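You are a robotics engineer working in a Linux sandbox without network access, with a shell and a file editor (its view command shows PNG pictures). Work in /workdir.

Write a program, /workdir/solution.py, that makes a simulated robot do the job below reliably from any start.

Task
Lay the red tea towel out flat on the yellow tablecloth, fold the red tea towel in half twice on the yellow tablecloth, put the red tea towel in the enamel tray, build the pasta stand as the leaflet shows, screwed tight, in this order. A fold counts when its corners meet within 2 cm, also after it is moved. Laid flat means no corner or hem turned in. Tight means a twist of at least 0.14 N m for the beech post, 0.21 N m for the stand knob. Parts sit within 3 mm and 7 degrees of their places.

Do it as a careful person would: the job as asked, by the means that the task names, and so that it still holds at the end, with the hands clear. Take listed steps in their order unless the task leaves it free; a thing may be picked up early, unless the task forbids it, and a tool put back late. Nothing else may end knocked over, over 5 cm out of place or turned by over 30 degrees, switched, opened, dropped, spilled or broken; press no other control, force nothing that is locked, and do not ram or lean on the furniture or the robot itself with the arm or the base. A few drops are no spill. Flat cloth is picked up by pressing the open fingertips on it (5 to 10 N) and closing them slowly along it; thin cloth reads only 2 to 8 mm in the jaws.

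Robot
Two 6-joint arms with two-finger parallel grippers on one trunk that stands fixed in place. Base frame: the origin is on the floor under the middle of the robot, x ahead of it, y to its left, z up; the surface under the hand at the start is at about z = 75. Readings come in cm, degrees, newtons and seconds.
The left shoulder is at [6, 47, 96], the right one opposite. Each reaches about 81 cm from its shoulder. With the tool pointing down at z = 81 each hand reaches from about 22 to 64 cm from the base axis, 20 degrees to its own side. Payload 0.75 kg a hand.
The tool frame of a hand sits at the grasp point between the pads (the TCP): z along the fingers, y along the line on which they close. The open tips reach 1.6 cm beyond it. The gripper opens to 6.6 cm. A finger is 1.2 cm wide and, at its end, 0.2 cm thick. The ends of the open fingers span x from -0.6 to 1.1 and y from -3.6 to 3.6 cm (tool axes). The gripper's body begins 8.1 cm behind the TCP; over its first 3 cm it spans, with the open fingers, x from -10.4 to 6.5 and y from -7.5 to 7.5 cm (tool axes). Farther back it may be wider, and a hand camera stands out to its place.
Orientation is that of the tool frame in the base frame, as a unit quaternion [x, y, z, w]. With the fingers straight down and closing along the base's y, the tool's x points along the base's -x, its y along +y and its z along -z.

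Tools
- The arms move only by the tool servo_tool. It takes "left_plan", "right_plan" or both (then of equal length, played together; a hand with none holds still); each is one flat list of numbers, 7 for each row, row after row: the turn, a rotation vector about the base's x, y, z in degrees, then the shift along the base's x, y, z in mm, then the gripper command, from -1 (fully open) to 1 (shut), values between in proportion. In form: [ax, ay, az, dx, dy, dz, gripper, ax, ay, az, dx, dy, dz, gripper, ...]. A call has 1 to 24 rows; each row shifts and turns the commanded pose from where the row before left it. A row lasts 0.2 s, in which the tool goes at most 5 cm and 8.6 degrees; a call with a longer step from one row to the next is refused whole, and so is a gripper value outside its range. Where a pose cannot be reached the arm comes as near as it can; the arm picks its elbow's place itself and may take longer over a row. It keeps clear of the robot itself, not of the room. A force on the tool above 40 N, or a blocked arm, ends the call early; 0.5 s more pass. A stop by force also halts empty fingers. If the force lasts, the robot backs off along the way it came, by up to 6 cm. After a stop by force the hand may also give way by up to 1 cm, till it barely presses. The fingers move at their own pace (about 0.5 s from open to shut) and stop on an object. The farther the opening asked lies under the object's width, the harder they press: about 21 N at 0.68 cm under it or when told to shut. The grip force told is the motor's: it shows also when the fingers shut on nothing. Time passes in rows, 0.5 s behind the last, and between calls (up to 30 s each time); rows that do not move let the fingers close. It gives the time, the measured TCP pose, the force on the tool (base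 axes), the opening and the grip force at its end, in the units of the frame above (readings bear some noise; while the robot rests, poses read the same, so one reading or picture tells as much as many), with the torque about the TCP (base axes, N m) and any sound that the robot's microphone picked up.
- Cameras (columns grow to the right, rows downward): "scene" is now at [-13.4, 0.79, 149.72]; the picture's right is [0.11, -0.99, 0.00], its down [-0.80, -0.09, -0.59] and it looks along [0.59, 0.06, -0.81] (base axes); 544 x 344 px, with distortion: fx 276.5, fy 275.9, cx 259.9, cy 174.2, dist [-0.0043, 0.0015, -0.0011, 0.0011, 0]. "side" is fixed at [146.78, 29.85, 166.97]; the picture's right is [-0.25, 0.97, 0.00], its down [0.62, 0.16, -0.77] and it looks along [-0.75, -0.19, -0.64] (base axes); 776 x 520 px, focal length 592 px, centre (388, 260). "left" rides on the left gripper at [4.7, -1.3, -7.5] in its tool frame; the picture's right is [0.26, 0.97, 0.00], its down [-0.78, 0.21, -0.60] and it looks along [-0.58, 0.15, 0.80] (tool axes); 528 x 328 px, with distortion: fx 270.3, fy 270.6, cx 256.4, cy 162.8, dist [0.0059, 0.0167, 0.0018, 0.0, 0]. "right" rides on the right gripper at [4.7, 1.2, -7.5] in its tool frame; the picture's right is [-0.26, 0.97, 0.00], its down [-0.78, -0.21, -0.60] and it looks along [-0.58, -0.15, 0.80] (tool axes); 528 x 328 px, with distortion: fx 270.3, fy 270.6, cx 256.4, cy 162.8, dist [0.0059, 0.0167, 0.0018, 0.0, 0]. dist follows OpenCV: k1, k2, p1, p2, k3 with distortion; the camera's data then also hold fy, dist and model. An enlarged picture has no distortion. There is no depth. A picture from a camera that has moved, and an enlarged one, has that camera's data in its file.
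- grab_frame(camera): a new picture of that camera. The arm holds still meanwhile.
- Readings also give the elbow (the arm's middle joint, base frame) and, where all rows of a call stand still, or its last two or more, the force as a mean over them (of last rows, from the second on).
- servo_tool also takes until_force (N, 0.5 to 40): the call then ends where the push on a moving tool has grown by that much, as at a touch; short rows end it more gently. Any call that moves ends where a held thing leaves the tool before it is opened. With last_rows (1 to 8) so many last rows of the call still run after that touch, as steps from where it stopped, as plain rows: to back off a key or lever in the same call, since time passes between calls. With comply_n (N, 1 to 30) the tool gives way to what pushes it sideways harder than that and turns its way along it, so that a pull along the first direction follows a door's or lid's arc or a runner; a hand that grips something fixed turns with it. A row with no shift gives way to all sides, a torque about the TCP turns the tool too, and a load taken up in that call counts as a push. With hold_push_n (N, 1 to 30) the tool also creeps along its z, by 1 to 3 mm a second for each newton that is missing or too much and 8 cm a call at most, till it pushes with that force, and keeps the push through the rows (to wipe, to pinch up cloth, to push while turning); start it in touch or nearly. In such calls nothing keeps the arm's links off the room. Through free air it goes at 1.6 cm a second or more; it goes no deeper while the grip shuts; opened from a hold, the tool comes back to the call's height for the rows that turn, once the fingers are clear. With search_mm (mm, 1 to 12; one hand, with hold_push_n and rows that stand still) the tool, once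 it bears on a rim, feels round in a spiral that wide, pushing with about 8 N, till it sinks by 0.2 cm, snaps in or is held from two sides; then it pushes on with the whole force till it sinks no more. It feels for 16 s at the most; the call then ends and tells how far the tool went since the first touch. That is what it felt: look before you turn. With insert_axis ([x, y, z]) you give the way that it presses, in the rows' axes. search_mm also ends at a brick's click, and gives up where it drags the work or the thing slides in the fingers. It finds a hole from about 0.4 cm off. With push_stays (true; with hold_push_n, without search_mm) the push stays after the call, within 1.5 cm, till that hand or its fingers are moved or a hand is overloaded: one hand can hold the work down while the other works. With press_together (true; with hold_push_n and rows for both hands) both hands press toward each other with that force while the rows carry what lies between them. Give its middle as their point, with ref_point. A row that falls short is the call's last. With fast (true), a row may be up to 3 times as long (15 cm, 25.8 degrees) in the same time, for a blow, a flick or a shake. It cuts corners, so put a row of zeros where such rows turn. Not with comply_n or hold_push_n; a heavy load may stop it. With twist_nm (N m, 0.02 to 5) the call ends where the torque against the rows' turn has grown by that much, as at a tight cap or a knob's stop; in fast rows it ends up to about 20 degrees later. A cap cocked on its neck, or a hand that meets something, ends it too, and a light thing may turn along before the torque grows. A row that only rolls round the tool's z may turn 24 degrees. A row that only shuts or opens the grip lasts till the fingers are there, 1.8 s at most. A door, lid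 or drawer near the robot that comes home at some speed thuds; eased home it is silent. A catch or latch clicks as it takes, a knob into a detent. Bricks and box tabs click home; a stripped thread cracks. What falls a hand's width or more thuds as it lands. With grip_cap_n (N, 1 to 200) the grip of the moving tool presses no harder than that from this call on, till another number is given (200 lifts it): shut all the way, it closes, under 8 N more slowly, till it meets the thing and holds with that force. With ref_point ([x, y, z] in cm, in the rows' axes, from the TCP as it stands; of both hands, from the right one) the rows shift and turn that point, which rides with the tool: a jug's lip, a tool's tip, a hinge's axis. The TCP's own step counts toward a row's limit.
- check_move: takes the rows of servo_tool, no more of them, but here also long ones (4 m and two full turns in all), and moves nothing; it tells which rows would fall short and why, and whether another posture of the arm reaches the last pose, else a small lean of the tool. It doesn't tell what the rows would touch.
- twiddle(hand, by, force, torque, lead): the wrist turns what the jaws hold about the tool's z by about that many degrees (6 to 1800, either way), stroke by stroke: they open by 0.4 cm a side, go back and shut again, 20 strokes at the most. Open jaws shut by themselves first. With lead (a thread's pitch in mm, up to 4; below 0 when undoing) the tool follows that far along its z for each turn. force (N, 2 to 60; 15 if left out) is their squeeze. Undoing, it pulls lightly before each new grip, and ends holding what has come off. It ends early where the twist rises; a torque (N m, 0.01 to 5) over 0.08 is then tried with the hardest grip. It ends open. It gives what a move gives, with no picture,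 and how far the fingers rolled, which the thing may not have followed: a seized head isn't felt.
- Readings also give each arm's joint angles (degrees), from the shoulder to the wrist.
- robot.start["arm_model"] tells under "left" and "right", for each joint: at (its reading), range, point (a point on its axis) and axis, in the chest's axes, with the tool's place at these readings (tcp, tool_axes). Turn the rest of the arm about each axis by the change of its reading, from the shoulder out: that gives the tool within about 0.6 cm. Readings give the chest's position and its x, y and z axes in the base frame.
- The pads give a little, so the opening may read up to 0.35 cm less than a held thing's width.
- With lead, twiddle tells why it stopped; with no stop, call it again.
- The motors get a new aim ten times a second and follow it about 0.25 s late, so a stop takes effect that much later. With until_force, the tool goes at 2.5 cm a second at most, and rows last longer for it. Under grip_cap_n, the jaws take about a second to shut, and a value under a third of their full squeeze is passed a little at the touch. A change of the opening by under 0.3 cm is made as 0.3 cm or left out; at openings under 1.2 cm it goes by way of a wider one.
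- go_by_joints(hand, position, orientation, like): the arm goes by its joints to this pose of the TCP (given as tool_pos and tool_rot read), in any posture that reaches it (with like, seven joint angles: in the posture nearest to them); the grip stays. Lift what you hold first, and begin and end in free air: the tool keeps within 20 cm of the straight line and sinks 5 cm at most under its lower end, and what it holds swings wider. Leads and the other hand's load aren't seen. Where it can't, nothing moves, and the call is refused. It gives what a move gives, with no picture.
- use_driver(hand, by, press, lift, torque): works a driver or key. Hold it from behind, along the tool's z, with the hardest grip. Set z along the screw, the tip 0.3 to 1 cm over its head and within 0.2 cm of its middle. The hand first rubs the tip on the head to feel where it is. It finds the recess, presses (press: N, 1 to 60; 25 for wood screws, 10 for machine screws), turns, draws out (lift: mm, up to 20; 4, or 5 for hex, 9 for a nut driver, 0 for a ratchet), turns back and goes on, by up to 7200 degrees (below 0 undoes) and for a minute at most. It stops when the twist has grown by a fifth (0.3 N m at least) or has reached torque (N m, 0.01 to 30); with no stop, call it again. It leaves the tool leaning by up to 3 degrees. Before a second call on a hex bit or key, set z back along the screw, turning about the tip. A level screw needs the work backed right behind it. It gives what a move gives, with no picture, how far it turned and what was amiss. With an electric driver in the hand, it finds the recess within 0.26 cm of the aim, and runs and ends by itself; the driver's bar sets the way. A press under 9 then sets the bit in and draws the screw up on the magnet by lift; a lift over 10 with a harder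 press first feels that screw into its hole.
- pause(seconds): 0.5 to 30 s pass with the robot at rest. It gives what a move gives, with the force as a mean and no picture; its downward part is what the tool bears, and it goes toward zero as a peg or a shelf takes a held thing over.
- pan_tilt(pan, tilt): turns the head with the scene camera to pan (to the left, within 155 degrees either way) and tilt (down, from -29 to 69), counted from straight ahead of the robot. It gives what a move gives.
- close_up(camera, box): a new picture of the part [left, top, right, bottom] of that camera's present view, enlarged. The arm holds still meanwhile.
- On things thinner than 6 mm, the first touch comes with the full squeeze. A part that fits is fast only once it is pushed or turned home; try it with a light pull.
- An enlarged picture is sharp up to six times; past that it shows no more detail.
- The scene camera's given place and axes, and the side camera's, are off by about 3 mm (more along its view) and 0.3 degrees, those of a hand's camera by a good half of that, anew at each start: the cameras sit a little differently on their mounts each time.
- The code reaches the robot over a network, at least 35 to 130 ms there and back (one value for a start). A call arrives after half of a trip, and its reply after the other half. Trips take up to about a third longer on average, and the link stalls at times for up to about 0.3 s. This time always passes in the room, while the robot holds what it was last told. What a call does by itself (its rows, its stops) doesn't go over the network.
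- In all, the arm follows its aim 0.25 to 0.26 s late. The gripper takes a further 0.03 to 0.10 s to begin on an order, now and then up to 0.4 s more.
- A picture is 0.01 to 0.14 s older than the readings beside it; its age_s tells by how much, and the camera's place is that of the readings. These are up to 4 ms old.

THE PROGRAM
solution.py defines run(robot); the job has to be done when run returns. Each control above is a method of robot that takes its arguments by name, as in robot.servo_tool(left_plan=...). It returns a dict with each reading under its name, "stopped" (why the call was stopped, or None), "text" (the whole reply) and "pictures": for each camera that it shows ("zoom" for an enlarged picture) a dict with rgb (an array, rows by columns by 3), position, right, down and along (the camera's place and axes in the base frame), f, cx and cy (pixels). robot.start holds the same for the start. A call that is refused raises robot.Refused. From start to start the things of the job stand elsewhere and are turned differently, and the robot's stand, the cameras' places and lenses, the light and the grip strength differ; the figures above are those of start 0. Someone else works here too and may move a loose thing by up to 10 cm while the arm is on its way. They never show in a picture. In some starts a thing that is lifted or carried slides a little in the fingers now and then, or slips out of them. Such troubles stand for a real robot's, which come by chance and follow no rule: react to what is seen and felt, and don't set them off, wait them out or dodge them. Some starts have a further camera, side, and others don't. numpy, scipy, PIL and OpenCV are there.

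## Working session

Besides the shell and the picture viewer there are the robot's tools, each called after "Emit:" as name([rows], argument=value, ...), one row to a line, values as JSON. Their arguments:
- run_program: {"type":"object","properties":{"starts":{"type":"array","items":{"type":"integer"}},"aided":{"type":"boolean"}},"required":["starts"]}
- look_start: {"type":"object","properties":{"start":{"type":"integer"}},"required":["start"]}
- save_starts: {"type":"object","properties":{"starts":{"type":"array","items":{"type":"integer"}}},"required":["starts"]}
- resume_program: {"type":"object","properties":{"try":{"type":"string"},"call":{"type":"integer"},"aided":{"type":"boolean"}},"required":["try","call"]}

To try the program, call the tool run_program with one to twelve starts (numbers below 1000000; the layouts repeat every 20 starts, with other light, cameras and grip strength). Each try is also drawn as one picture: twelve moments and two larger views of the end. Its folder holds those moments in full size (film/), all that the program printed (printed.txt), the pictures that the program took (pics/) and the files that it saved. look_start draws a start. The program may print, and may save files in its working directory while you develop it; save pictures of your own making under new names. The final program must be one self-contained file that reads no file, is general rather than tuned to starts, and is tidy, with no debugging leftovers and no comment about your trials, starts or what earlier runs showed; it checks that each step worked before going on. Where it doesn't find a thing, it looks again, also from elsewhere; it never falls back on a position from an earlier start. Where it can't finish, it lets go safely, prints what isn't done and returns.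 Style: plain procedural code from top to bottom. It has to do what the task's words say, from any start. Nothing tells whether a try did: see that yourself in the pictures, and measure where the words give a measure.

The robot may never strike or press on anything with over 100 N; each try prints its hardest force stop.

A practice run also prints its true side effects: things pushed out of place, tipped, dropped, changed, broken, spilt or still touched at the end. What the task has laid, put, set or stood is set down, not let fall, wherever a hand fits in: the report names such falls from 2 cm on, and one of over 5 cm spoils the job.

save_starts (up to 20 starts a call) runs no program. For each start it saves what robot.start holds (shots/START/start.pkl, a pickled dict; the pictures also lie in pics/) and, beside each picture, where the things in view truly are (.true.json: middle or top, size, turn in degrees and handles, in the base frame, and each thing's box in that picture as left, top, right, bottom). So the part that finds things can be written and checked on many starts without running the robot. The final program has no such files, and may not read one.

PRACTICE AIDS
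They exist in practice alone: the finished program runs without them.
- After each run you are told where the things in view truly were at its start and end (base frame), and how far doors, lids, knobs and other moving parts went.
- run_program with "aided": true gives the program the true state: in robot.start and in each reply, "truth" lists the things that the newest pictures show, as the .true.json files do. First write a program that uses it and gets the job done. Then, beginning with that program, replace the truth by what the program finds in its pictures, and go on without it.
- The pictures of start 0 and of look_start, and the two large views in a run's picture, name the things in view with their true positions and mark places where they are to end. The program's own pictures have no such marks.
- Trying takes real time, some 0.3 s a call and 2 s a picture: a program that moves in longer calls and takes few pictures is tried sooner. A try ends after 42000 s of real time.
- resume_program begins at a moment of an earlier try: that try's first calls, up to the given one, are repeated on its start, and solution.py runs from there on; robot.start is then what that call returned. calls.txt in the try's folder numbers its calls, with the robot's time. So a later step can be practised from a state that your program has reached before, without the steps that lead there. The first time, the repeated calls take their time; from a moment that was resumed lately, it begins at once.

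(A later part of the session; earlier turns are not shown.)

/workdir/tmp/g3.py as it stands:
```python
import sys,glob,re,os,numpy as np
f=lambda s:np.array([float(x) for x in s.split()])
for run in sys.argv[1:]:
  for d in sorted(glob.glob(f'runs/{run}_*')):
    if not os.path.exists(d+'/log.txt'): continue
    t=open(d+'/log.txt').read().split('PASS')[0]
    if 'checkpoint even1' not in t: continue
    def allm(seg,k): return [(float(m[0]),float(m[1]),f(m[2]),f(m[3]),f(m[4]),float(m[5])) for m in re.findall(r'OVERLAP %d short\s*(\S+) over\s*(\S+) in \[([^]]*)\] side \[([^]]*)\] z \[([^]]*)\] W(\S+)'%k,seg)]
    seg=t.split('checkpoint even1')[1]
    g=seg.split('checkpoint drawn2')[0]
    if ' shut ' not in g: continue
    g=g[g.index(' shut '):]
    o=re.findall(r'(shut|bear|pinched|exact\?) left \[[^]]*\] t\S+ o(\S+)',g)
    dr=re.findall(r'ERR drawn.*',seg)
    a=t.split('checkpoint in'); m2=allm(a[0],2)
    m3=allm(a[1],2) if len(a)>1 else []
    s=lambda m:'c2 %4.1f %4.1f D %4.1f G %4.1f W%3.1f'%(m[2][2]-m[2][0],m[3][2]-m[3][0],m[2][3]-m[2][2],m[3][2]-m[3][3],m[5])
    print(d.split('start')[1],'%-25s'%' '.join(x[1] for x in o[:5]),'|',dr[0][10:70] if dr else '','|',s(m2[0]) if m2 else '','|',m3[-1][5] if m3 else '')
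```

Emit:
run_program(starts=[280,281,282,283,284,286,287,288,289,290,291,298], aided=true)

```text
start 280: the program ran to its end; ended at 1706 s after 1203 calls; force stops 0; side effects: none; picture: runs/160_start280/film.png
truly, at the start (base frame, cm): red tea towel middle [46.5, 27.4, 76.0], its own corners [[29.7, 34.5, 75.1], [28.4, 21.3, 75.1], [63.8, 21.8, 75.1], [61.5, 36.3, 75.1]], 51% lying open; yellow tablecloth top [58.6, 16.1, 75.0], turned -90.0 degrees; towel tray top [39.6, 48.6, 75.4], turned -75.0 degrees; marble foot middle [50.1, 3.1, 77.6], turned -90.0 degrees; walnut hub middle [34.6, 5.1, 77.0], turned -90.0 degrees; brass washer middle [49.1, -12.9, 76.9], turned -90.0 degrees; drying rod middle [36.1, -2.4, 77.1], turned -90.0 degrees; drying rod middle [36.1, -6.2, 77.1], turned -90.0 degrees; drying rod middle [36.1, -10.0, 77.1], turned -90.0 degrees; drying rod middle [36.1, -13.8, 77.1], turned -90.0 degrees; drying rod middle [36.1, -17.6, 77.1], turned -90.0 degrees; drying rod middle [36.1, -21.4, 77.1], turned -90.0 degrees; drying rod middle [36.1, -25.2, 77.1], turned -90.0 degrees; drying rod middle [36.1, -29.0, 77.1], turned -90.0 degrees; beech post middle [55.6, -17.8, 77.7], turned 0.0 degrees; stand knob middle [49.1, -20.9, 77.4], turned -90.0 degrees
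truly, at the end (base frame, cm): red tea towel middle [30.2, 72.6, 75.1], its own corners [[31.6, 81.8, 70.2], [30.5, 78.2, 68.7], [31.3, 79.4, 68.6], [29.1, 79.0, 68.8]], 24% lying open; yellow tablecloth top [58.6, 16.1, 75.0], turned -90.0 degrees; towel tray top [39.8, 48.3, 75.4], turned -75.0 degrees; marble foot middle [41.9, 19.9, 76.7], turned -62.0 degrees; walnut hub middle [41.9, 19.9, 98.3], turned 16.0 degrees; brass washer middle [41.9, 19.9, 99.6], turned 52.0 degrees; drying rod middle [50.2, 22.1, 98.1], turned 105.0 degrees; drying rod middle [39.6, 28.1, 98.1], turned -164.0 degrees; drying rod middle [33.6, 17.7, 98.1], turned -75.0 degrees; drying rod middle [44.2, 11.6, 98.1], turned 15.0 degrees; drying rod middle [49.4, 15.6, 98.1], turned 60.0 degrees; drying rod middle [46.2, 27.3, 98.1], turned 150.0 degrees; drying rod middle [34.4, 24.0, 98.1], turned -118.0 degrees; drying rod middle [37.8, 12.4, 98.1], turned -29.0 degrees; beech post middle [41.9, 19.9, 89.1], turned 140.0 degrees; stand knob middle [41.9, 19.9, 101.3], turned -82.0 degrees
Trying again: the tray did not come along.
Trying again: the towel's corners do not stand out over the table's side.
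Trying again: the towel's corners do not stand out over the table's side.
The folded towel is in the tray and the pasta stand is built.

start 281: the program ran to its end; ended at 2166 s after 1515 calls; force stops 0; side effects: none; picture: runs/160_start281/film.png
truly, at the start (base frame, cm): red tea towel middle [44.4, 25.1, 75.9], its own corners [[26.8, 29.2, 75.1], [27.8, 15.8, 75.1], [62.3, 22.8, 75.1], [57.6, 36.5, 75.1]], 52% lying open; yellow tablecloth top [58.6, 16.1, 75.0], turned -90.0 degrees; towel tray top [38.9, 52.2, 75.4], turned -88.0 degrees; marble foot middle [50.1, 3.1, 77.6], turned -90.0 degrees; walnut hub middle [34.6, 5.1, 77.0], turned -90.0 degrees; brass washer middle [49.1, -12.9, 76.9], turned -90.0 degrees; drying rod middle [36.1, -2.4, 77.1], turned -90.0 degrees; drying rod middle [36.1, -6.2, 77.1], turned -90.0 degrees; drying rod middle [36.1, -10.0, 77.1], turned -90.0 degrees; drying rod middle [36.1, -13.8, 77.1], turned -90.0 degrees; drying rod middle [36.1, -17.6, 77.1], turned -90.0 degrees; drying rod middle [36.1, -21.4, 77.1], turned -90.0 degrees; drying rod middle [36.1, -25.2, 77.1], turned -90.0 degrees; drying rod middle [36.1, -29.0, 77.1], turned -90.0 degrees; beech post middle [55.6, -17.8, 77.7], turned 0.0 degrees; stand knob middle [49.1, -20.9, 77.4], turned -90.0 degrees
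truly, at the end (base frame, cm): red tea towel middle [39.7, 54.0, 76.2], its own corners [[47.5, 61.2, 76.3], [46.9, 57.9, 75.5], [49.1, 60.5, 75.5], [49.5, 61.7, 75.5]], 27% lying open; yellow tablecloth top [58.6, 16.1, 75.0], turned -90.0 degrees; towel tray top [38.6, 52.0, 75.4], turned -88.0 degrees; marble foot middle [41.5, 19.8, 76.7], turned 129.0 degrees; walnut hub middle [41.5, 19.8, 98.3], turned -154.0 degrees; brass washer middle [41.5, 19.8, 99.6], turned -114.0 degrees; drying rod middle [33.3, 16.1, 98.0], turned -66.0 degrees; drying rod middle [45.1, 11.8, 98.1], turned 24.0 degrees; drying rod middle [49.3, 23.3, 98.1], turned 114.0 degrees; drying rod middle [37.9, 27.6, 98.1], turned -156.0 degrees; drying rod middle [33.4, 22.8, 98.1], turned -111.0 degrees; drying rod middle [38.3, 11.4, 98.0], turned -21.0 degrees; drying rod middle [49.5, 16.8, 98.1], turned 69.0 degrees; drying rod middle [44.5, 27.9, 98.1], turned 159.0 degrees; beech post middle [41.5, 19.8, 89.1], turned -38.0 degrees; stand knob middle [41.5, 19.8, 101.3], turned 106.0 degrees
Trying again: the towel does not lie flat.
Trying again: the foot has slipped.
Trying again: a rod has not stayed in the hub.
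Trying again: the stand does not turn.
Trying again: the stand does not turn.
CRASH time limit

start 282: the program ran to its end; ended at 1656 s after 1170 calls; force stops 0; side effects: none; picture: runs/160_start282/film.png
truly, at the start (base frame, cm): red tea towel middle [39.4, 23.3, 76.2], its own corners [[22.1, 29.7, 75.1], [22.0, 16.5, 75.1], [56.8, 18.7, 75.1], [54.0, 33.0, 75.1]], 48% lying open; yellow tablecloth top [58.6, 16.1, 75.0], turned -90.0 degrees; towel tray top [41.1, 51.1, 75.4], turned -90.0 degrees; marble foot middle [50.1, 3.1, 77.6], turned -90.0 degrees; walnut hub middle [34.6, 5.1, 77.0], turned -90.0 degrees; brass washer middle [49.1, -12.9, 76.9], turned -90.0 degrees; drying rod middle [36.1, -2.4, 77.1], turned -90.0 degrees; drying rod middle [36.1, -6.2, 77.1], turned -90.0 degrees; drying rod middle [36.1, -10.0, 77.1], turned -90.0 degrees; drying rod middle [36.1, -13.8, 77.1], turned -90.0 degrees; drying rod middle [36.1, -17.6, 77.1], turned -90.0 degrees; drying rod middle [36.1, -21.4, 77.1], turned -90.0 degrees; drying rod middle [36.1, -25.2, 77.1], turned -90.0 degrees; drying rod middle [36.1, -29.0, 77.1], turned -90.0 degrees; beech post middle [55.6, -17.8, 77.7], turned 0.0 degrees; stand knob middle [49.1, -20.9, 77.4], turned -90.0 degrees
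truly, at the end (base frame, cm): red tea towel middle [35.3, 50.7, 77.1], its own corners [[41.6, 55.5, 75.7], [39.2, 50.5, 76.6], [35.0, 59.9, 76.0], [25.7, 61.0, 75.3]], 30% lying open; yellow tablecloth top [58.6, 16.1, 75.0], turned -90.0 degrees; towel tray top [40.9, 50.5, 75.4], turned -90.0 degrees; marble foot middle [41.8, 19.8, 76.7], turned 37.0 degrees; walnut hub middle [41.8, 19.8, 98.3], turned 62.0 degrees; brass washer middle [41.8, 19.8, 99.6], turned 97.0 degrees; drying rod middle [50.0, 22.5, 98.1], turned 109.0 degrees; drying rod middle [39.5, 28.1, 98.1], turned -164.0 degrees; drying rod middle [33.6, 17.5, 98.1], turned -74.0 degrees; drying rod middle [44.3, 11.6, 98.1], turned 18.0 degrees; drying rod middle [49.4, 15.9, 98.1], turned 63.0 degrees; drying rod middle [46.0, 27.3, 98.1], turned 151.0 degrees; drying rod middle [34.3, 24.0, 98.1], turned -119.0 degrees; drying rod middle [37.7, 12.3, 98.1], turned -28.0 degrees; beech post middle [41.8, 19.8, 89.1], turned -119.0 degrees; stand knob middle [41.8, 19.8, 101.3], turned -32.0 degrees
Trying again: the fingers miss the washer.
Trying again: a rod does not go into the hub.
Trying again: a rod has slipped in the fingers.
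Trying again: a rod does not go into the hub.
The folded towel is in the tray and the pasta stand is built.

start 283: the program ran to its end; ended at 1632 s after 1093 calls; force stops 0; side effects: none; picture: runs/160_start283/film.png
truly, at the start (base frame, cm): red tea towel middle [46.3, 26.5, 75.9], its own corners [[29.9, 33.9, 75.1], [28.1, 20.8, 75.1], [63.4, 20.1, 75.1], [61.7, 34.9, 75.1]], 51% lying open; yellow tablecloth top [58.6, 16.1, 75.0], turned -90.0 degrees; towel tray top [41.3, 52.3, 75.4], turned -93.0 degrees; marble foot middle [50.1, 3.1, 77.6], turned -90.0 degrees; walnut hub middle [34.6, 5.1, 77.0], turned -90.0 degrees; brass washer middle [49.1, -12.9, 76.9], turned -90.0 degrees; drying rod middle [36.1, -2.4, 77.1], turned -90.0 degrees; drying rod middle [36.1, -6.2, 77.1], turned -90.0 degrees; drying rod middle [36.1, -10.0, 77.1], turned -90.0 degrees; drying rod middle [36.1, -13.8, 77.1], turned -90.0 degrees; drying rod middle [36.1, -17.6, 77.1], turned -90.0 degrees; drying rod middle [36.1, -21.4, 77.1], turned -90.0 degrees; drying rod middle [36.1, -25.2, 77.1], turned -90.0 degrees; drying rod middle [36.1, -29.0, 77.1], turned -90.0 degrees; beech post middle [55.6, -17.8, 77.7], turned 0.0 degrees; stand knob middle [49.1, -20.9, 77.4], turned -90.0 degrees
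truly, at the end (base frame, cm): red tea towel middle [39.2, 52.8, 76.9], its own corners [[39.5, 56.1, 76.4], [38.7, 55.5, 76.4], [38.8, 58.9, 75.5], [31.1, 58.1, 75.7]], 23% lying open; yellow tablecloth top [58.6, 16.1, 75.0], turned -90.0 degrees; towel tray top [41.2, 51.5, 75.4], turned -94.0 degrees; marble foot middle [43.8, 20.9, 76.7], turned 29.0 degrees; walnut hub middle [43.7, 20.9, 98.3], turned 64.0 degrees; brass washer middle [43.7, 20.9, 99.6], turned 108.0 degrees; drying rod middle [51.8, 23.6, 98.1], turned 109.0 degrees; drying rod middle [41.0, 29.0, 98.1], turned -161.0 degrees; drying rod middle [35.6, 18.2, 98.1], turned -72.0 degrees; drying rod middle [46.6, 12.8, 98.1], turned 20.0 degrees; drying rod middle [51.4, 17.1, 98.1], turned 64.0 degrees; drying rod middle [47.5, 28.6, 98.1], turned 154.0 degrees; drying rod middle [36.1, 24.8, 98.1], turned -117.0 degrees; drying rod middle [40.0, 13.2, 98.1], turned -25.0 degrees; beech post middle [43.8, 20.9, 89.1], turned -144.0 degrees; stand knob middle [43.8, 20.9, 101.4], turned -20.0 degrees
Trying again: the foot has slipped.
The folded towel is in the tray and the pasta stand is built.

start 284: the program ran to its end; ended at 1601 s after 1112 calls; force stops 0; side effects: none; picture: runs/160_start284/film.png
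truly, at the start (base frame, cm): red tea towel middle [41.8, 24.1, 75.9], its own corners [[25.4, 31.3, 75.1], [23.8, 18.0, 75.1], [59.0, 18.5, 75.1], [56.8, 32.9, 75.1]], 52% lying open; yellow tablecloth top [58.6, 16.1, 75.0], turned -90.0 degrees; towel tray top [40.9, 46.1, 75.4], turned -87.0 degrees; marble foot middle [50.1, 3.1, 77.6], turned -90.0 degrees; walnut hub middle [34.6, 5.1, 77.0], turned -90.0 degrees; brass washer middle [49.1, -12.9, 76.9], turned -90.0 degrees; drying rod middle [36.1, -2.4, 77.1], turned -90.0 degrees; drying rod middle [36.1, -6.2, 77.1], turned -90.0 degrees; drying rod middle [36.1, -10.0, 77.1], turned -90.0 degrees; drying rod middle [36.1, -13.8, 77.1], turned -90.0 degrees; drying rod middle [36.1, -17.6, 77.1], turned -90.0 degrees; drying rod middle [36.1, -21.4, 77.1], turned -90.0 degrees; drying rod middle [36.1, -25.2, 77.1], turned -90.0 degrees; drying rod middle [36.1, -29.0, 77.1], turned -90.0 degrees; beech post middle [55.6, -17.8, 77.7], turned 0.0 degrees; stand knob middle [49.1, -20.9, 77.4], turned -90.0 degrees
truly, at the end (base frame, cm): red tea towel middle [39.8, 48.0, 75.9], its own corners [[48.0, 54.6, 76.4], [48.4, 55.1, 75.5], [48.4, 55.1, 75.7], [46.2, 55.0, 76.6]], 27% lying open; yellow tablecloth top [58.6, 16.1, 75.0], turned -90.0 degrees; towel tray top [40.8, 45.3, 75.4], turned -86.0 degrees; marble foot middle [41.6, 20.1, 76.7], turned 29.0 degrees; walnut hub middle [41.6, 20.1, 98.3], turned 60.0 degrees; brass washer middle [41.6, 20.1, 99.6], turned 99.0 degrees; drying rod middle [49.8, 22.3, 98.1], turned 105.0 degrees; drying rod middle [39.5, 28.4, 98.1], turned -166.0 degrees; drying rod middle [33.3, 18.0, 98.1], turned -76.0 degrees; drying rod middle [43.6, 11.8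, 98.1], turned 14.0 degrees; drying rod middle [48.9, 15.7, 98.1], turned 59.0 degrees; drying rod middle [45.9, 27.5, 98.1], turned 150.0 degrees; drying rod middle [34.2, 24.5, 98.1], turned -121.0 degrees; drying rod middle [37.3, 12.7, 98.1], turned -29.0 degrees; beech post middle [41.6, 20.1, 89.1], turned -130.0 degrees; stand knob middle [41.6, 20.1, 101.3], turned -37.0 degrees
Trying again: the tray did not come along.
Trying again: the towel does not lie flat.
Trying again: the towel does not lie flat.
The folded towel is in the tray and the pasta stand is built.

start 286: the program ran to its end; ended at 712 s after 401 calls; force stops 0; side effects: none; picture: runs/160_start286/film.png
truly, at the start (base frame, cm): red tea towel middle [46.7, 21.2, 75.9], its own corners [[29.3, 26.4, 75.1], [29.5, 13.0, 75.1], [64.4, 17.7, 75.1], [60.4, 31.8, 75.1]], 51% lying open; yellow tablecloth top [58.6, 11.1, 75.0], turned -90.0 degrees; towel tray top [41.5, 43.1, 75.4], turned -89.0 degrees; marble foot middle [50.1, -1.9, 77.6], turned -90.0 degrees; walnut hub middle [34.6, 0.1, 77.0], turned -90.0 degrees; brass washer middle [49.1, -17.9, 76.9], turned -90.0 degrees; drying rod middle [36.1, -7.4, 77.1], turned -90.0 degrees; drying rod middle [36.1, -11.2, 77.1], turned -90.0 degrees; drying rod middle [36.1, -15.0, 77.1], turned -90.0 degrees; drying rod middle [36.1, -18.8, 77.1], turned -90.0 degrees; drying rod middle [36.1, -22.6, 77.1], turned -90.0 degrees; drying rod middle [36.1, -26.4, 77.1], turned -90.0 degrees; drying rod middle [36.1, -30.2, 77.1], turned -90.0 degrees; drying rod middle [36.1, -34.0, 77.1], turned -90.0 degrees; beech post middle [55.6, -22.8, 77.7], turned 0.0 degrees; stand knob middle [49.1, -25.9, 77.4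], turned -90.0 degrees
truly, at the end (base frame, cm): red tea towel middle [33.9, 18.9, 75.5], its own corners [[29.0, 30.3, 75.5], [27.0, 26.0, 75.2], [27.2, 25.8, 75.3], [26.4, 28.4, 75.2]], 31% lying open; yellow tablecloth top [58.6, 11.1, 75.0], turned -90.0 degrees; towel tray top [41.7, 43.0, 75.4], turned -89.0 degrees; marble foot middle [50.1, -1.9, 77.6], turned -90.0 degrees; walnut hub middle [34.6, 0.1, 77.0], turned -90.0 degrees; brass washer middle [49.1, -17.9, 76.9], turned -90.0 degrees; drying rod middle [36.1, -7.4, 77.1], turned -90.0 degrees; drying rod middle [36.1, -11.2, 77.1], turned -90.0 degrees; drying rod middle [36.1, -15.0, 77.1], turned -90.0 degrees; drying rod middle [36.1, -18.8, 77.1], turned -90.0 degrees; drying rod middle [36.1, -22.6, 77.1], turned -90.0 degrees; drying rod middle [36.1, -26.4, 77.1], turned -90.0 degrees; drying rod middle [36.1, -30.2, 77.1], turned -90.0 degrees; drying rod middle [36.1, -34.0, 77.1], turned -90.0 degrees; beech post middle [55.6, -22.8, 77.7], turned 0.0 degrees; stand knob middle [49.1, -25.9, 77.4], turned -90.0 degrees
Trying again: the towel does not lie flat.
Trying again: the towel does not lie flat.
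Trying again: the towel does not lie flat.
Gave up building the pasta stand, because there is no room to build where both hands reach.
Not done: building the pasta stand.

start 287: the program ran to its end; ended at 1578 s after 1075 calls; force stops 0; side effects: none; picture: runs/160_start287/film.png
truly, at the start (base frame, cm): red tea towel middle [41.6, 25.1, 76.1], its own corners [[24.3, 31.3, 75.1], [24.4, 18.0, 75.1], [59.0, 21.0, 75.1], [56.0, 35.0, 75.1]], 49% lying open; yellow tablecloth top [58.6, 16.1, 75.0], turned -90.0 degrees; towel tray top [40.8, 50.9, 75.4], turned -93.0 degrees; marble foot middle [50.1, 3.1, 77.6], turned -90.0 degrees; walnut hub middle [34.6, 5.1, 77.0], turned -90.0 degrees; brass washer middle [49.1, -12.9, 76.9], turned -90.0 degrees; drying rod middle [36.1, -2.4, 77.1], turned -90.0 degrees; drying rod middle [36.1, -6.2, 77.1], turned -90.0 degrees; drying rod middle [36.1, -10.0, 77.1], turned -90.0 degrees; drying rod middle [36.1, -13.8, 77.1], turned -90.0 degrees; drying rod middle [36.1, -17.6, 77.1], turned -90.0 degrees; drying rod middle [36.1, -21.4, 77.1], turned -90.0 degrees; drying rod middle [36.1, -25.2, 77.1], turned -90.0 degrees; drying rod middle [36.1, -29.0, 77.1], turned -90.0 degrees; beech post middle [55.6, -17.8, 77.7], turned 0.0 degrees; stand knob middle [49.1, -20.9, 77.4], turned -90.0 degrees
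truly, at the end (base frame, cm): red tea towel middle [40.4, 52.5, 75.8], its own corners [[49.9, 58.1, 76.1], [50.1, 59.0, 75.7], [49.6, 58.8, 75.9], [48.8, 59.6, 75.8]], 28% lying open; yellow tablecloth top [58.6, 16.1, 75.0], turned -90.0 degrees; towel tray top [40.3, 50.7, 75.4], turned -93.0 degrees; marble foot middle [40.7, 20.6, 76.7], turned 38.0 degrees; walnut hub middle [40.7, 20.6, 98.3], turned 61.0 degrees; brass washer middle [40.7, 20.5, 99.6], turned 100.0 degrees; drying rod middle [48.9, 22.9, 98.1], turned 106.0 degrees; drying rod middle [38.3, 28.8, 98.1], turned -164.0 degrees; drying rod middle [32.4, 18.2, 98.1], turned -74.0 degrees; drying rod middle [43.1, 12.3, 98.1], turned 17.0 degrees; drying rod middle [48.1, 16.4, 98.1], turned 61.0 degrees; drying rod middle [44.8, 28.0, 98.1], turned 151.0 degrees; drying rod middle [33.2, 24.8, 98.1], turned -120.0 degrees; drying rod middle [36.5, 13.1, 98.1], turned -29.0 degrees; beech post middle [40.7, 20.6, 89.1], turned -129.0 degrees; stand knob middle [40.7, 20.6, 101.3], turned -35.0 degrees
Trying again: the towel does not lie flat.
Trying again: the foot has slipped.
Trying again: a rod does not go into the hub.
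The folded towel is in the tray and the pasta stand is built.

start 288: the program ran to its end; ended at 1651 s after 1156 calls; force stops 0; side effects: none; picture: runs/160_start288/film.png
truly, at the start (base frame, cm): red tea towel middle [41.6, 25.3, 75.9], its own corners [[24.1, 30.5, 75.1], [24.5, 17.0, 75.1], [59.3, 22.1, 75.1], [55.5, 35.9, 75.1]], 52% lying open; yellow tablecloth top [58.6, 16.1, 75.0], turned -90.0 degrees; towel tray top [39.6, 52.8, 75.4], turned -81.0 degrees; marble foot middle [50.1, 3.1, 77.6], turned -90.0 degrees; walnut hub middle [34.6, 5.1, 77.0], turned -90.0 degrees; brass washer middle [49.1, -12.9, 76.9], turned -90.0 degrees; drying rod middle [36.1, -2.4, 77.1], turned -90.0 degrees; drying rod middle [36.1, -6.2, 77.1], turned -90.0 degrees; drying rod middle [36.1, -10.0, 77.1], turned -90.0 degrees; drying rod middle [36.1, -13.8, 77.1], turned -90.0 degrees; drying rod middle [36.1, -17.6, 77.1], turned -90.0 degrees; drying rod middle [36.1, -21.4, 77.1], turned -90.0 degrees; drying rod middle [36.1, -25.2, 77.1], turned -90.0 degrees; drying rod middle [36.1, -29.0, 77.1], turned -90.0 degrees; beech post middle [55.6, -17.8, 77.7], turned 0.0 degrees; stand knob middle [49.1, -20.9, 77.4], turned -90.0 degrees
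truly, at the end (base frame, cm): red tea towel middle [39.3, 55.8, 75.9], its own corners [[48.2, 63.8, 76.9], [45.6, 63.3, 75.5], [46.0, 63.4, 75.7], [46.6, 63.5, 77.6]], 27% lying open; yellow tablecloth top [58.6, 16.1, 75.0], turned -90.0 degrees; towel tray top [39.8, 52.8, 75.4], turned -80.0 degrees; marble foot middle [41.4, 20.1, 76.7], turned 23.0 degrees; walnut hub middle [41.4, 20.1, 98.3], turned 59.0 degrees; brass washer middle [41.4, 20.1, 99.6], turned 99.0 degrees; drying rod middle [49.7, 22.3, 98.1], turned 105.0 degrees; drying rod middle [39.3, 28.4, 98.1], turned -166.0 degrees; drying rod middle [33.0, 18.1, 98.1], turned -77.0 degrees; drying rod middle [43.7, 11.8, 98.1], turned 16.0 degrees; drying rod middle [48.7, 15.7, 98.1], turned 59.0 degrees; drying rod middle [45.8, 27.4, 98.1], turned 149.0 degrees; drying rod middle [34.1, 24.6, 98.1], turned -121.0 degrees; drying rod middle [37.0, 12.7, 98.1], turned -30.0 degrees; beech post middle [41.4, 20.1, 89.1], turned -130.0 degrees; stand knob middle [41.4, 20.1, 101.3], turned -43.0 degrees
Trying again: the towel does not lie flat.
Trying again: a rod has slipped in the fingers.
The folded towel is in the tray and the pasta stand is built.

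start 289: the program ran to its end; ended at 302 s after 164 calls; force stops 0; side effects: none; picture: runs/160_start289/film.png
truly, at the start (base frame, cm): red tea towel middle [40.1, 26.7, 76.1], its own corners [[22.6, 31.7, 75.1], [22.9, 18.9, 75.1], [57.8, 23.1, 75.1], [54.2, 37.1, 75.1]], 49% lying open; yellow tablecloth top [58.6, 16.1, 75.0], turned -90.0 degrees; towel tray top [38.7, 49.9, 75.4], turned -98.0 degrees; marble foot middle [50.1, 3.1, 77.6], turned -90.0 degrees; walnut hub middle [34.6, 5.1, 77.0], turned -90.0 degrees; brass washer middle [49.1, -12.9, 76.9], turned -90.0 degrees; drying rod middle [36.1, -2.4, 77.1], turned -90.0 degrees; drying rod middle [36.1, -6.2, 77.1], turned -90.0 degrees; drying rod middle [36.1, -10.0, 77.1], turned -90.0 degrees; drying rod middle [36.1, -13.8, 77.1], turned -90.0 degrees; drying rod middle [36.1, -17.6, 77.1], turned -90.0 degrees; drying rod middle [36.1, -21.4, 77.1], turned -90.0 degrees; drying rod middle [36.1, -25.2, 77.1], turned -90.0 degrees; drying rod middle [36.1, -29.0, 77.1], turned -90.0 degrees; beech post middle [55.6, -17.8, 77.7], turned 0.0 degrees; stand knob middle [49.1, -20.9, 77.4], turned -90.0 degrees
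truly, at the end (base frame, cm): red tea towel middle [41.2, 23.1, 76.1], its own corners [[28.3, 23.1, 75.1], [32.9, 16.5, 76.1], [55.0, 28.4, 75.1], [38.8, 36.6, 75.1]], 33% lying open; yellow tablecloth top [58.6, 16.1, 75.0], turned -90.0 degrees; towel tray top [38.7, 49.5, 75.4], turned -98.0 degrees; marble foot middle [50.1, 3.1, 77.6], turned -90.0 degrees; walnut hub middle [34.6, 5.1, 77.0], turned -90.0 degrees; brass washer middle [49.1, -12.9, 76.9], turned -90.0 degrees; drying rod middle [36.1, -2.4, 77.1], turned -90.0 degrees; drying rod middle [36.1, -6.2, 77.1], turned -90.0 degrees; drying rod middle [36.1, -10.0, 77.1], turned -90.0 degrees; drying rod middle [36.1, -13.8, 77.1], turned -90.0 degrees; drying rod middle [36.1, -17.6, 77.1], turned -90.0 degrees; drying rod middle [36.1, -21.4, 77.1], turned -90.0 degrees; drying rod middle [36.1, -25.2, 77.1], turned -90.0 degrees; drying rod middle [36.1, -29.0, 77.1], turned -90.0 degrees; beech post middle [55.6, -17.8, 77.7], turned 0.0 degrees; stand knob middle [49.1, -20.9, 77.4], turned -90.0 degrees
Trying again: the towel slipped from a hand.
Trying again: a hand did not get hold of the towel.
Trying again: a hand did not get hold of the towel.
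Trying again: a hand did not get hold of the towel.
Gave up building the pasta stand, because there is no room to build where both hands reach.
Not done: building the pasta stand.

start 290: the program ran to its end; ended at 475 s after 269 calls; force stops 0; side effects: none; picture: runs/160_start290/film.png
truly, at the start (base frame, cm): red tea towel middle [44.8, 18.8, 75.9], its own corners [[28.4, 26.0, 75.1], [26.4, 12.9, 75.1], [62.0, 13.3, 75.1], [59.8, 27.6, 75.1]], 52% lying open; yellow tablecloth top [58.6, 11.1, 75.0], turned -90.0 degrees; towel tray top [41.8, 47.4, 75.4], turned -86.0 degrees; marble foot middle [50.1, -1.9, 77.6], turned -90.0 degrees; walnut hub middle [34.6, 0.1, 77.0], turned -90.0 degrees; brass washer middle [49.1, -17.9, 76.9], turned -90.0 degrees; drying rod middle [36.1, -7.4, 77.1], turned -90.0 degrees; drying rod middle [36.1, -11.2, 77.1], turned -90.0 degrees; drying rod middle [36.1, -15.0, 77.1], turned -90.0 degrees; drying rod middle [36.1, -18.8, 77.1], turned -90.0 degrees; drying rod middle [36.1, -22.6, 77.1], turned -90.0 degrees; drying rod middle [36.1, -26.4, 77.1], turned -90.0 degrees; drying rod middle [36.1, -30.2, 77.1], turned -90.0 degrees; drying rod middle [36.1, -34.0, 77.1], turned -90.0 degrees; beech post middle [55.6, -22.8, 77.7], turned 0.0 degrees; stand knob middle [49.1, -25.9, 77.4], turned -90.0 degrees
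truly, at the end (base frame, cm): red tea towel middle [32.2, 14.7, 75.8], its own corners [[39.7, 25.0, 77.5], [20.2, 16.2, 74.7], [20.4, 16.2, 75.6], [20.4, 16.5, 76.6]], 30% lying open; yellow tablecloth top [58.6, 11.1, 75.0], turned -90.0 degrees; towel tray top [41.8, 47.1, 75.4], turned -86.0 degrees; marble foot middle [50.1, -1.9, 77.6], turned -90.0 degrees; walnut hub middle [34.6, 0.1, 77.0], turned -90.0 degrees; brass washer middle [49.1, -17.9, 76.9], turned -90.0 degrees; drying rod middle [36.1, -7.5, 77.1], turned -90.0 degrees; drying rod middle [36.1, -11.3, 77.1], turned -90.0 degrees; drying rod middle [36.1, -15.1, 77.1], turned -90.0 degrees; drying rod middle [36.1, -18.9, 77.1], turned -90.0 degrees; drying rod middle [36.1, -22.7, 77.1], turned -90.0 degrees; drying rod middle [36.1, -26.5, 77.1], turned -90.0 degrees; drying rod middle [36.1, -30.3, 77.1], turned -90.0 degrees; drying rod middle [36.1, -34.1, 77.1], turned -90.0 degrees; beech post middle [55.6, -22.8, 77.7], turned 0.0 degrees; stand knob middle [49.1, -25.9, 77.4], turned -90.0 degrees
Gave up building the pasta stand, because there is no room to build where both hands reach.
Not done: building the pasta stand.

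start 291: the program ran to its end; ended at 875 s after 667 calls; force stops 0; side effects: none; picture: runs/160_start291/film.png
truly, at the start (base frame, cm): red tea towel middle [43.0, 24.6, 76.1], its own corners [[25.3, 29.0, 75.1], [26.4, 16.0, 75.1], [60.8, 22.0, 75.1], [56.5, 35.7, 75.1]], 48% lying open; yellow tablecloth top [58.6, 16.1, 75.0], turned -90.0 degrees; towel tray top [41.4, 50.8, 75.4], turned -88.0 degrees; marble foot middle [50.1, 3.1, 77.6], turned -90.0 degrees; walnut hub middle [32.1, 5.6, 77.0], turned 169.0 degrees; brass washer middle [49.1, -12.9, 76.9], turned -90.0 degrees; drying rod middle [36.1, -2.4, 77.1], turned -90.0 degrees; drying rod middle [36.1, -6.2, 77.1], turned -90.0 degrees; drying rod middle [36.1, -10.0, 77.1], turned -90.0 degrees; drying rod middle [36.1, -13.8, 77.1], turned -90.0 degrees; drying rod middle [36.1, -17.6, 77.1], turned -90.0 degrees; drying rod middle [36.1, -21.4, 77.1], turned -90.0 degrees; drying rod middle [36.1, -25.2, 77.1], turned -90.0 degrees; drying rod middle [36.1, -29.0, 77.1], turned -90.0 degrees; beech post middle [55.6, -17.8, 77.7], turned 0.0 degrees; stand knob middle [49.1, -20.9, 77.4], turned -90.0 degrees
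truly, at the end (base frame, cm): red tea towel middle [40.7, 52.1, 75.8], its own corners [[48.6, 58.5, 76.1], [47.2, 59.8, 75.6], [50.4, 59.0, 76.0], [49.4, 60.3, 77.4]], 30% lying open; yellow tablecloth top [58.6, 16.1, 75.0], turned -90.0 degrees; towel tray top [41.2, 50.7, 75.4], turned -88.0 degrees; marble foot middle [45.6, 12.5, 77.5], turned -85.0 degrees; walnut hub middle [31.7, 6.0, 77.0], turned 169.0 degrees; brass washer middle [49.0, -12.3, 76.9], turned -89.0 degrees; drying rod middle [35.8, -1.8, 77.1], turned -89.0 degrees; drying rod middle [35.8, -5.6, 77.1], turned -89.0 degrees; drying rod middle [35.9, -9.4, 77.1], turned -89.0 degrees; drying rod middle [35.9, -13.2, 77.1], turned -89.0 degrees; drying rod middle [36.0, -17.0, 77.1], turned -89.0 degrees; drying rod middle [36.1, -20.8, 77.1], turned -89.0 degrees; drying rod middle [36.1, -24.6, 77.1], turned -89.0 degrees; drying rod middle [36.2, -28.4, 77.1], turned -89.0 degrees; beech post middle [55.4, -16.9, 77.7], turned 1.0 degrees; stand knob middle [49.0, -20.2, 77.4], turned -89.0 degrees
Trying again: the towel does not lie flat.
Trying again: the foot has slipped.
Trying again: the foot is not found.
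Trying again: the foot is not found.
Trying again: the foot is not found.
Gave up building the pasta stand, because the foot is not found.
Not done: building the pasta stand.

start 298: the program ran to its end; ended at 1845 s after 1297 calls; force stops 1, the hardest at 40 N; side effects: none; picture: runs/160_start298/film.png
truly, at the start (base frame, cm): red tea towel middle [46.9, 29.4, 75.9], its own corners [[29.9, 34.6, 75.1], [29.6, 21.4, 75.1], [64.5, 25.8, 75.1], [61.0, 39.7, 75.1]], 52% lying open; yellow tablecloth top [58.6, 21.1, 75.0], turned -90.0 degrees; towel tray top [41.8, 56.5, 75.4], turned -95.0 degrees; marble foot middle [50.1, 8.1, 77.6], turned -90.0 degrees; walnut hub middle [34.6, 10.1, 77.0], turned -90.0 degrees; brass washer middle [49.1, -7.9, 76.9], turned -90.0 degrees; drying rod middle [36.1, 2.6, 77.1], turned -90.0 degrees; drying rod middle [36.1, -1.2, 77.1], turned -90.0 degrees; drying rod middle [36.1, -5.0, 77.1], turned -90.0 degrees; drying rod middle [36.1, -8.8, 77.1], turned -90.0 degrees; drying rod middle [36.1, -12.6, 77.1], turned -90.0 degrees; drying rod middle [36.1, -16.4, 77.1], turned -90.0 degrees; drying rod middle [36.1, -20.2, 77.1], turned -90.0 degrees; drying rod middle [36.1, -24.0, 77.1], turned -90.0 degrees; beech post middle [55.6, -12.8, 77.7], turned 0.0 degrees; stand knob middle [49.1, -15.9, 77.4], turned -90.0 degrees
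truly, at the end (base frame, cm): red tea towel middle [27.3, 20.7, 76.7], its own corners [[35.1, 18.3, 75.1], [34.1, 20.5, 75.5], [34.2, 20.6, 75.1], [34.0, 16.8, 75.1]], 16% lying open; yellow tablecloth top [58.6, 21.1, 75.0], turned -90.0 degrees; towel tray top [41.9, 55.0, 75.4], turned -95.0 degrees; marble foot middle [42.8, 20.5, 76.7], turned 29.0 degrees; walnut hub middle [42.8, 20.5, 98.3], turned 60.0 degrees; brass washer middle [42.8, 20.5, 99.6], turned 113.0 degrees; drying rod middle [51.1, 22.9, 98.1], turned 107.0 degrees; drying rod middle [40.7, 28.8, 98.1], turned -166.0 degrees; drying rod middle [34.6, 18.4, 98.1], turned -75.0 degrees; drying rod middle [45.1, 12.2, 98.1], turned 16.0 degrees; drying rod middle [50.3, 16.2, 98.1], turned 60.0 degrees; drying rod middle [47.2, 27.9, 98.1], turned 150.0 degrees; drying rod middle [35.4, 24.8, 98.1], turned -120.0 degrees; drying rod middle [38.5, 13.1, 98.1], turned -30.0 degrees; beech post middle [42.8, 20.5, 89.1], turned -130.0 degrees; stand knob middle [42.8, 20.5, 101.3], turned -39.0 degrees
Trying again: the left arm does not reach [47.0, 68.0, 80.0].
Trying again: the towel's corners do not stand out over the table's side.
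Trying again: a rod does not go into the hub.
The folded towel is in the tray and the pasta stand is built.
```

```bash
cd /workdir; python3 tmp/rg.py 160; python3 tmp/g3.py 160; for d in runs/160_*; do echo $d $(grep 'PASS' $d/log.txt | sed 's/^[^]]*] *//' | cut -c1-70 | tr '\n' ';'); awk '/checkpoint fold1/{exit} /SWING/' $d/log.txt | sed 's/^[^S]*SWING//; s/edge.*excess//; s/along.*//' | tr '\n' ';'; echo; done
```

```text
280  0.1 -0.1 b  0.5 -0.3 lat  0.0  0.0 | c2 -1.4  0.6 D  2.6 G  1.4 z 1.4 W3.2 | 
281 -1.0 -0.3 b  3.2  1.3 lat -0.7  0.6 | c2  0.6 -5.8 D  0.9 G -2.2 z 1.0 W5.9 | c1 -2.4 -2.2 c2 -3.8 -3.0 D  0.6 G -2.4 z 0.5 W4.9
282 -2.0 -0.1 b  3.4  1.4 lat -0.9  1.0 | c2 -1.1 -0.4 D  3.6 G  0.7 z 1.8 W5.9 | 
283 -0.5  0.1 b  0.7  0.7 lat  0.1 -0.4 | c2 -3.0  0.0 D  3.9 G -0.8 z 1.9 W4.3 | c1 -3.6 -1.9 c2 -4.2  6.0 D  3.8 G  6.7 z-0.4 W7.9
284 -0.2  0.3 b  0.3  0.4 lat  0.9 -0.8 | c2 -1.2  0.7 D  1.2 G  0.8 z 1.2 W1.8 | c1 -0.1 -0.1 c2 -1.1  0.8 D  1.3 G  0.7 z 1.3 W1.6
287  0.0  0.5 b -0.1 -1.0 lat -0.3  0.1 | c2 -0.6  1.2 D  1.4 G  1.4 z 1.4 W2.3 | c1  0.2  0.5 c2 -0.5  1.4 D  1.5 G  1.1 z 0.6 W2.0
288 -0.7  0.6 b  0.8 -0.3 lat  0.1 -0.0 | c2 -0.7  0.0 D  1.8 G  1.0 z 2.1 W2.6 | c1  0.3  0.0 c2 -0.3  0.0 D  1.2 G  1.0 z 1.0 W1.7
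291 -0.7  0.6 b  1.4 -0.6 lat  0.0  0.3 | c2  0.0 -2.9 D  1.6 G -1.0 z 1.1 W4.0 | c1  1.2 -3.1 c2 -0.2 -2.2 D  1.6 G -1.0 z 0.6 W3.4
298 -0.1  0.5 b  0.9 -0.5 lat -0.1  0.3 | c2 -0.6  0.5 D  2.3 G  1.7 z 0.3 W2.8 | 
280 1.12 0.32 0.31 0.31 0.31  | W3.4 01:1.2(-1.0,-0.6,-0.2) 32:3.4(0.9,1.3,-3.0) | c2 -1.4  0.6 D  2.6 G  1.4 W3.2 | 
281 0.7 0.4 0.4 0.4 0.4       | W4.4 01:4.4(-1.9,-4.0,0.0) 32:1.5(-1.2,-0.9,0.2) | c2  0.6 -5.8 D  0.9 G -2.2 W5.9 | 4.6
282 0.86 0.27 0.27 0.25 0.25  | W5.6 01:5.6(-3.4,-4.5,-0.2) 32:1.6(0.0,0.1,-1.6) | c2 -1.1 -0.4 D  3.6 G  0.7 W5.9 | 
283 0.76 0.48 0.48 0.48 0.48  | W1.3 01:1.3(-0.4,-0.7,-1.0) 32:1.1(-0.9,-0.3,-0.5) | c2 -3.0  0.0 D  3.9 G -0.8 W4.3 | 8.7
284 1.07 1.07 0.22 0.22 0.22  | W1.4 01:0.5(0.2,-0.4,-0.2) 32:1.4(1.3,-0.5,-0.2) | c2 -1.2  0.7 D  1.2 G  0.8 W1.8 | 2.5
286 1.18 1.18 0.99 0.23 0.23  | W3.1 01:0.5(-0.2,-0.4,-0.2) 32:3.1(1.8,0.5,-2.5) |  | 
287 0.97 0.95 0.82 0.82 0.8   | W3.5 01:0.6(-0.3,0.4,-0.3) 32:3.5(1.1,2.5,-2.2) | c2 -0.6  1.2 D  1.4 G  1.4 W2.3 | 1.9
288 0.7 0.66 0.66 0.66 0.66   | W1.3 01:0.3(-0.1,-0.1,-0.3) 32:1.3(-0.4,1.0,-0.7) | c2 -0.7  0.0 D  1.8 G  1.0 W2.6 | 3.0
290 1.1 1.12 1.12 1.17 1.15   | W11.2 01:2.5(-2.0,-1.5,-0.4) 32:11.2(8.2,-2.8,-7.1) |  | 
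291 0.78 0.7 0.7 0.7 0.68     | W3.7 01:3.7(-1.4,-3.4,0.7) 32:1.5(0.0,0.0,-1.5) | c2  0.0 -2.9 D  1.6 G -1.0 W4.0 | 3.3
298 0.6 0.6 0.6 0.6 0.6       | W1.8 01:1.8(-1.4,-1.0,0.4) 32:1.6(0.0,1.5,-0.6) | c2 -0.6  0.5 D  2.3 G  1.7 W2.8 | 
runs/160_start280 PASS failed the towel's corners do not stand out over the table's side;ERR PASS W4.3 01:1.6(-0.8,-1.4,0.1) 03:4.3(-1.1,-3.8,-1.6) 02:1.8(1.3,;
 [12.9 13.3]  [0.51 1.45] ; [13.8  14.77]  [0.38 1.38] ; [13.8  15.46]  [ 0.1  -0.11] ;
runs/160_start281 PASS ok;ERR PASS W4.6 01:3.4(-2.2,-2.6,0.0) 03:3.4(-0.6,-3.3,-0.8) 02:4.6(-2.6;
 [12.9 13.3]  [0.68 1.52] ; [13.28 14.81]  [0.16 1.28] ; [13.28 15.48]  [0.09 0.76] ; [13.28 16.38]  [-0.72 -0.09] ; [12.87 16.38]  [-1.12 -0.34] ; [12.73 16.38]  [-1.14 -0.33] ; [11.97 16.38]  [-1.04 -0.39] ; [11.5  16.38]  [-1.03 -0.28] ;
runs/160_start282 PASS failed the towel is not in the tray;ERR PASS W10.1 01:10.1(9.3,3.9,0.9) 03:5.6(4.9,-2.6,0.9) 12:9.3(1.8,9.;
 [12.9 13.3]  [0.51 1.42] ; [13.75 14.19]  [0.28 1.44] ; [13.75 15.03]  [-0.18  0.9 ] ; [13.75 15.85]  [-1.08  0.22] ; [12.92 15.85]  [-1.27 -0.61] ; [11.87 15.17]  [-1.56  0.03] ; [11.5  15.17]  [-1.57 -0.09] ; [11.5  15.17]  [-1.96 -0.14] ;
runs/160_start283 PASS ok;ERR PASS W8.7 01:3.5(-0.1,-3.4,0.9) 03:1.0(-0.8,-0.6,0.0) 02:8.1(7.6,-;
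 [12.9 13.3]  [0.55 1.27] ; [13.73 14.72]  [-0.06  1.09] ; [13.73 15.59]  [-0.45  0.09] ;
runs/160_start284 PASS ok;ERR PASS W2.5 01:0.2(0.0,0.0,-0.2) 03:1.1(0.4,0.5,-0.9) 02:2.5(2.2,0.1;
 [12.9 13.3]  [0.25 0.96] ; [12.9 14.8]  [0.13 0.77] ; [12.9  15.48]  [-0.81 -0.18] ; [12.16 15.48]  [-1.04 -0.58] ; [11.5  14.77]  [-0.21  0.31] ;
runs/160_start286 PASS failed the towel is not folded evenly;ERR PASS W4.9 01:0.3(-0.2,0.2,-0.1) 03:4.8(-2.0,-4.3,-0.3) 02:2.5(0.6,;
 [12.9 13.3]  [-0.12  1.37] ; [12.9  14.11]  [0.29 1.32] ; [12.9  15.19]  [-0.06  0.96] ; [12.9  16.16]  [-0.55  0.29] ;
runs/160_start287 PASS ok;ERR PASS W1.9 01:0.6(0.5,0.2,-0.2) 03:1.0(0.2,0.9,-0.4) 02:1.4(1.3,-0.;
 [12.9 13.3]  [0.5  1.39] ; [13.76 14.64]  [0.41 1.19] ; [13.76 15.38]  [0.   0.49] ;
runs/160_start288 PASS ok;ERR PASS W3.0 01:0.5(-0.4,-0.1,-0.2) 03:3.0(-2.6,-0.5,-1.4) 02:2.3(-1.;
 [12.9 13.3]  [0.53 1.51] ; [14.07 14.54]  [0.25 1.38] ; [14.07 15.51]  [-0.68  0.6 ] ;
runs/160_start289 PASS failed a hand did not get hold of the towel;ERR PASS W8.0 03:8.0(4.9,-6.3,0.8);

runs/160_start290 PASS failed the towel is not folded evenly;ERR PASS W1.9 01:0.9(-0.2,0.0,-0.9) 12:1.0(0.0,-0.3,-1.0) 02:1.9(-0.2,;
 [12.9 13.3]  [0.03 1.2 ] ; [12.9  14.68]  [-0.11  0.94] ; [12.9  15.28]  [-0.53  0.55] ;
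runs/160_start291 PASS ok;ERR PASS W3.3 01:3.3(-3.2,0.8,-0.4) 03:2.0(-1.4,1.3,-0.5) 02:2.9(-2.2,;
 [12.9 13.3]  [0.37 0.65] ; [12.9  13.04]  [-1.35  0.37] ; [11.98 13.04]  [-0.7  0.6] ;
runs/160_start298 PASS failed the towel's corners do not stand out over the table's side;ERR PASS W3.8 01:0.4(-0.1,-0.1,0.4) 03:2.4(-1.0,2.2,0.4) 02:3.7(0.2,3.;
 [12.9 13.3]  [0.57 1.36] ; [13.04 14.65]  [0.37 1.31] ; [13.04 15.01]  [-0.11  0.53] ;
```

```bash
cd /workdir
for d in runs/153_*; do echo $(basename $d) $(cat $d/printed.txt | sed 's/Trying again: //' | uniq -c | tr -s ' ' | tr '\n' ';' | cut -c1-260) $(grep '\] PASS' $d/log.txt | sed 's/^[^]]*] *//' | cut -c1-70 | tr '\n' ';'); done
```

```text
153_start180 1 a hand did not get hold of the towel.; 1 an arm was stopped on its way.; 2 a hand did not get hold of the towel.; 1 an arm was stopped on its way.; 1 a hand did not get hold of the towel.; 3 the left arm does not reach [58.0, 20.0, 99.0].; 1 Gave up buildin PASS ok;PASS failed a hand did not get hold of the towel;
153_start181 1 the left arm does not reach [49.0, 67.0, 79.0].; 1 the towel is not folded evenly.; 1 the hub is not where it was.; 1 a rod does not go into the hub.; 5 the stand does not turn.; 1 Gave up building the pasta stand, because the stand does not turn.; 1 Not do PASS ok;PASS failed the towel is not folded evenly;
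153_start182 1 the towel slipped from a hand.; 3 a hand did not get hold of the towel.; 1 the towel does not lie flat.; 1 a hand did not get hold of the towel.; 1 the left arm does not reach [66.0, 6.0, 83.0].; 1 an arm was stopped on its way.; 1 Gave up building the past PASS ok;PASS failed the towel does not lie flat;
153_start183 1 a hand did not get hold of the towel.; 5 the towel does not lie flat.; 1 the tray did not come along.; 1 the left arm does not reach [65.0, -2.0, 83.0].; 1 an arm was stopped on its way.; 1 Gave up building the pasta stand, because an arm was stopped on its PASS failed the corners do not meet in the tray;PASS failed a hand did not get hold of the towel;
153_start184 4 the towel does not lie flat.; 1 a hand did not get hold of the towel.; 3 the towel does not lie flat.; 1 a hand did not get hold of the towel.; 1 the towel does not lie flat.; 1 the foot has slipped.; 1 a rod does not go into the hub.; 1 The folded towel is PASS failed the towel does not lie flat;PASS failed the corners do not meet in the tray;
153_start185 1 the towel does not lie flat.; 1 a hand did not get hold of the towel.; 1 an arm was stopped on its way.; 1 a hand did not get hold of the towel.; 1 the towel does not lie flat.; 1 a hand did not get hold of the towel.; 1 no corner of the towel came free.; 1 PASS ok;PASS failed late;
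153_start186 1 the towel does not lie flat.; 1 an arm was stopped on its way.; 1 a hand did not get hold of the towel.; 1 an arm was stopped on its way.; 2 a hand did not get hold of the towel.; 1 the towel slipped from a hand.; 3 the left arm does not reach [56.0, 19.0, PASS failed the towel is not in the tray;PASS failed late;
153_start188 1 a hand did not get hold of the towel.; 3 the towel does not lie flat.; 3 the left arm does not reach [62.0, 20.0, 99.0].; 1 Gave up building the pasta stand, because the left arm does not reach [62.0, 20.0, 99.0].; 1 Not done: building the pasta stand.; PASS ok;PASS failed late;
153_start189 1 the towel does not lie flat.; 1 the towel's corners do not stand out over the table's side.; 1 a hand did not get hold of the towel.; 1 an arm was stopped on its way.; 1 a hand did not get hold of the towel.; 1 an arm was stopped on its way.; 1 a hand did n PASS ok;PASS failed a hand did not get hold of the towel;
153_start192 2 the towel does not lie evenly.; 3 the left arm does not reach [52.0, 20.0, 104.0].; 1 Gave up building the pasta stand, because the left arm does not reach [52.0, 20.0, 104.0].; 1 Not done: building the pasta stand.; PASS failed the towel is not in the tray;PASS failed the towel does not lie evenly;
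153_start193 2 the tray did not come along.; 1 the towel does not lie flat.; 1 a hand did not get hold of the towel.; 1 the towel does not lie flat.; 2 a hand did not get hold of the towel.; 1 the towel has been moved.; 1 the foot is not where it was.; 1 the hub is not wh PASS ok;PASS failed late;
153_start197 1 the towel slipped from a hand.; 1 no corner of the towel came free.; 1 the towel does not lie flat.; 1 the foot is not where it was.; 1 the post is not where it was.; 2 the left arm does not reach [64.0, 13.0, 99.0].; 1 Gave up building the pasta stand, bec PASS ok;PASS failed late;
```

```bash
cd /workdir && for s in 284 288; do awk '/checkpoint in/{p=1} /PASS/{exit} p' runs/160_start$s/log.txt | grep -E 'OVERLAP|pat left|PATTED|stopped' | sed 's/right \[.*//' | cut -c1-170; done; ls runs/160_start284 | grep -E 'pic_0(4[0-9]|5[0-2])' | tr '\n' ' '
```

```text
[739#416 1813] OVERLAP 2 short  1.3 over  0.4 in [ 1.1  1.  -0.   1.3] side [-1.  -1.1 -0.2 -0.9] z [0.1 0.3 1.  1.4] W1.6
[744#419 1825]     pat left [44.9 53.  76.3] t0.01 o0.0 F[-4.8 -1.8  4.5] 
[747#421 1837]     pat left [46.2 53.9 76.4] t-0.28 o0.0 F[-5.4 -2.   5. ] 
[748#422 1841]    ERR PATTED W2.5 01:0.2(0.0,0.0,-0.2) 03:1.1(0.4,0.5,-0.9) 02:2.5(2.2,0.1,-1.1)
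[750#424 1843] OVERLAP 2 short  0.3 over -0.7 in [-0.2 -0.2 -0.3  0.2] side [-1.  -1.   1.2 -0.6] z [0.1 0.3 1.2 1. ] W2.5
[721#410 1685] OVERLAP 2 short  1.1 over  0.3 in [0.4 0.7 0.1 1.3] side [1.3 1.3 1.3 0.3] z [0.1 0.2 1.3 1.1] W1.7
[727#413 1696]     pat left [45.5 61.1 76.5] t-0.07 o0.0 F[-3.8 -3.3  4.6] 
[730#415 1707]     pat left [46.7 62.1 76.7] t0.04 o0.0 F[-5.9 -4.5  6.1] 
[731#416 1711]    ERR PATTED W3.0 01:0.5(-0.4,-0.1,-0.2) 03:3.0(-2.6,-0.4,-1.4) 02:2.3(-1.0,-0.2,-2.1)
[733#418 1716] OVERLAP 2 short  0.1 over -0.1 in [0.4 0.3 0.3 0.3] side [ 2.3  1.9  1.3 -0.4] z [0.1 0.3 2.2 1.5] W3.0
pic_0400_in_s.pkl pic_0402_scene.pkl pic_0403_scene.pkl pic_0404_scene.pkl pic_0406_scene.pkl pic_0413_scene.pkl pic_0414_scene.pkl pic_0416_left.pkl pic_0424_left.pkl pic_0426_scene.pkl pic_0427_scene.pkl pic_0428_end_s.pkl pic_0429_scene.pkl pic_0431_scene.pkl pic_0433_left.pkl pic_0449_scene.pkl pic_0451_right.pkl pic_0459_scene.pkl pic_0461_left.pkl pic_0462_scene.pkl pic_0478_scene.pkl pic_0479_right.pkl pic_0480_left.pkl pic_0486_scene.pkl pic_0487_right.pkl pic_0488_left.pkl pic_0490_scene.pkl pic_0491_right.pkl pic_0492_left.pkl pic_0497_scene.pkl pic_0498_left.pkl pic_0506_scene.pkl pic_0507_left.pkl pic_0515_scene.pkl pic_0516_left.pkl pic_0524_scene.pkl pic_0525_left.pkl 
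```

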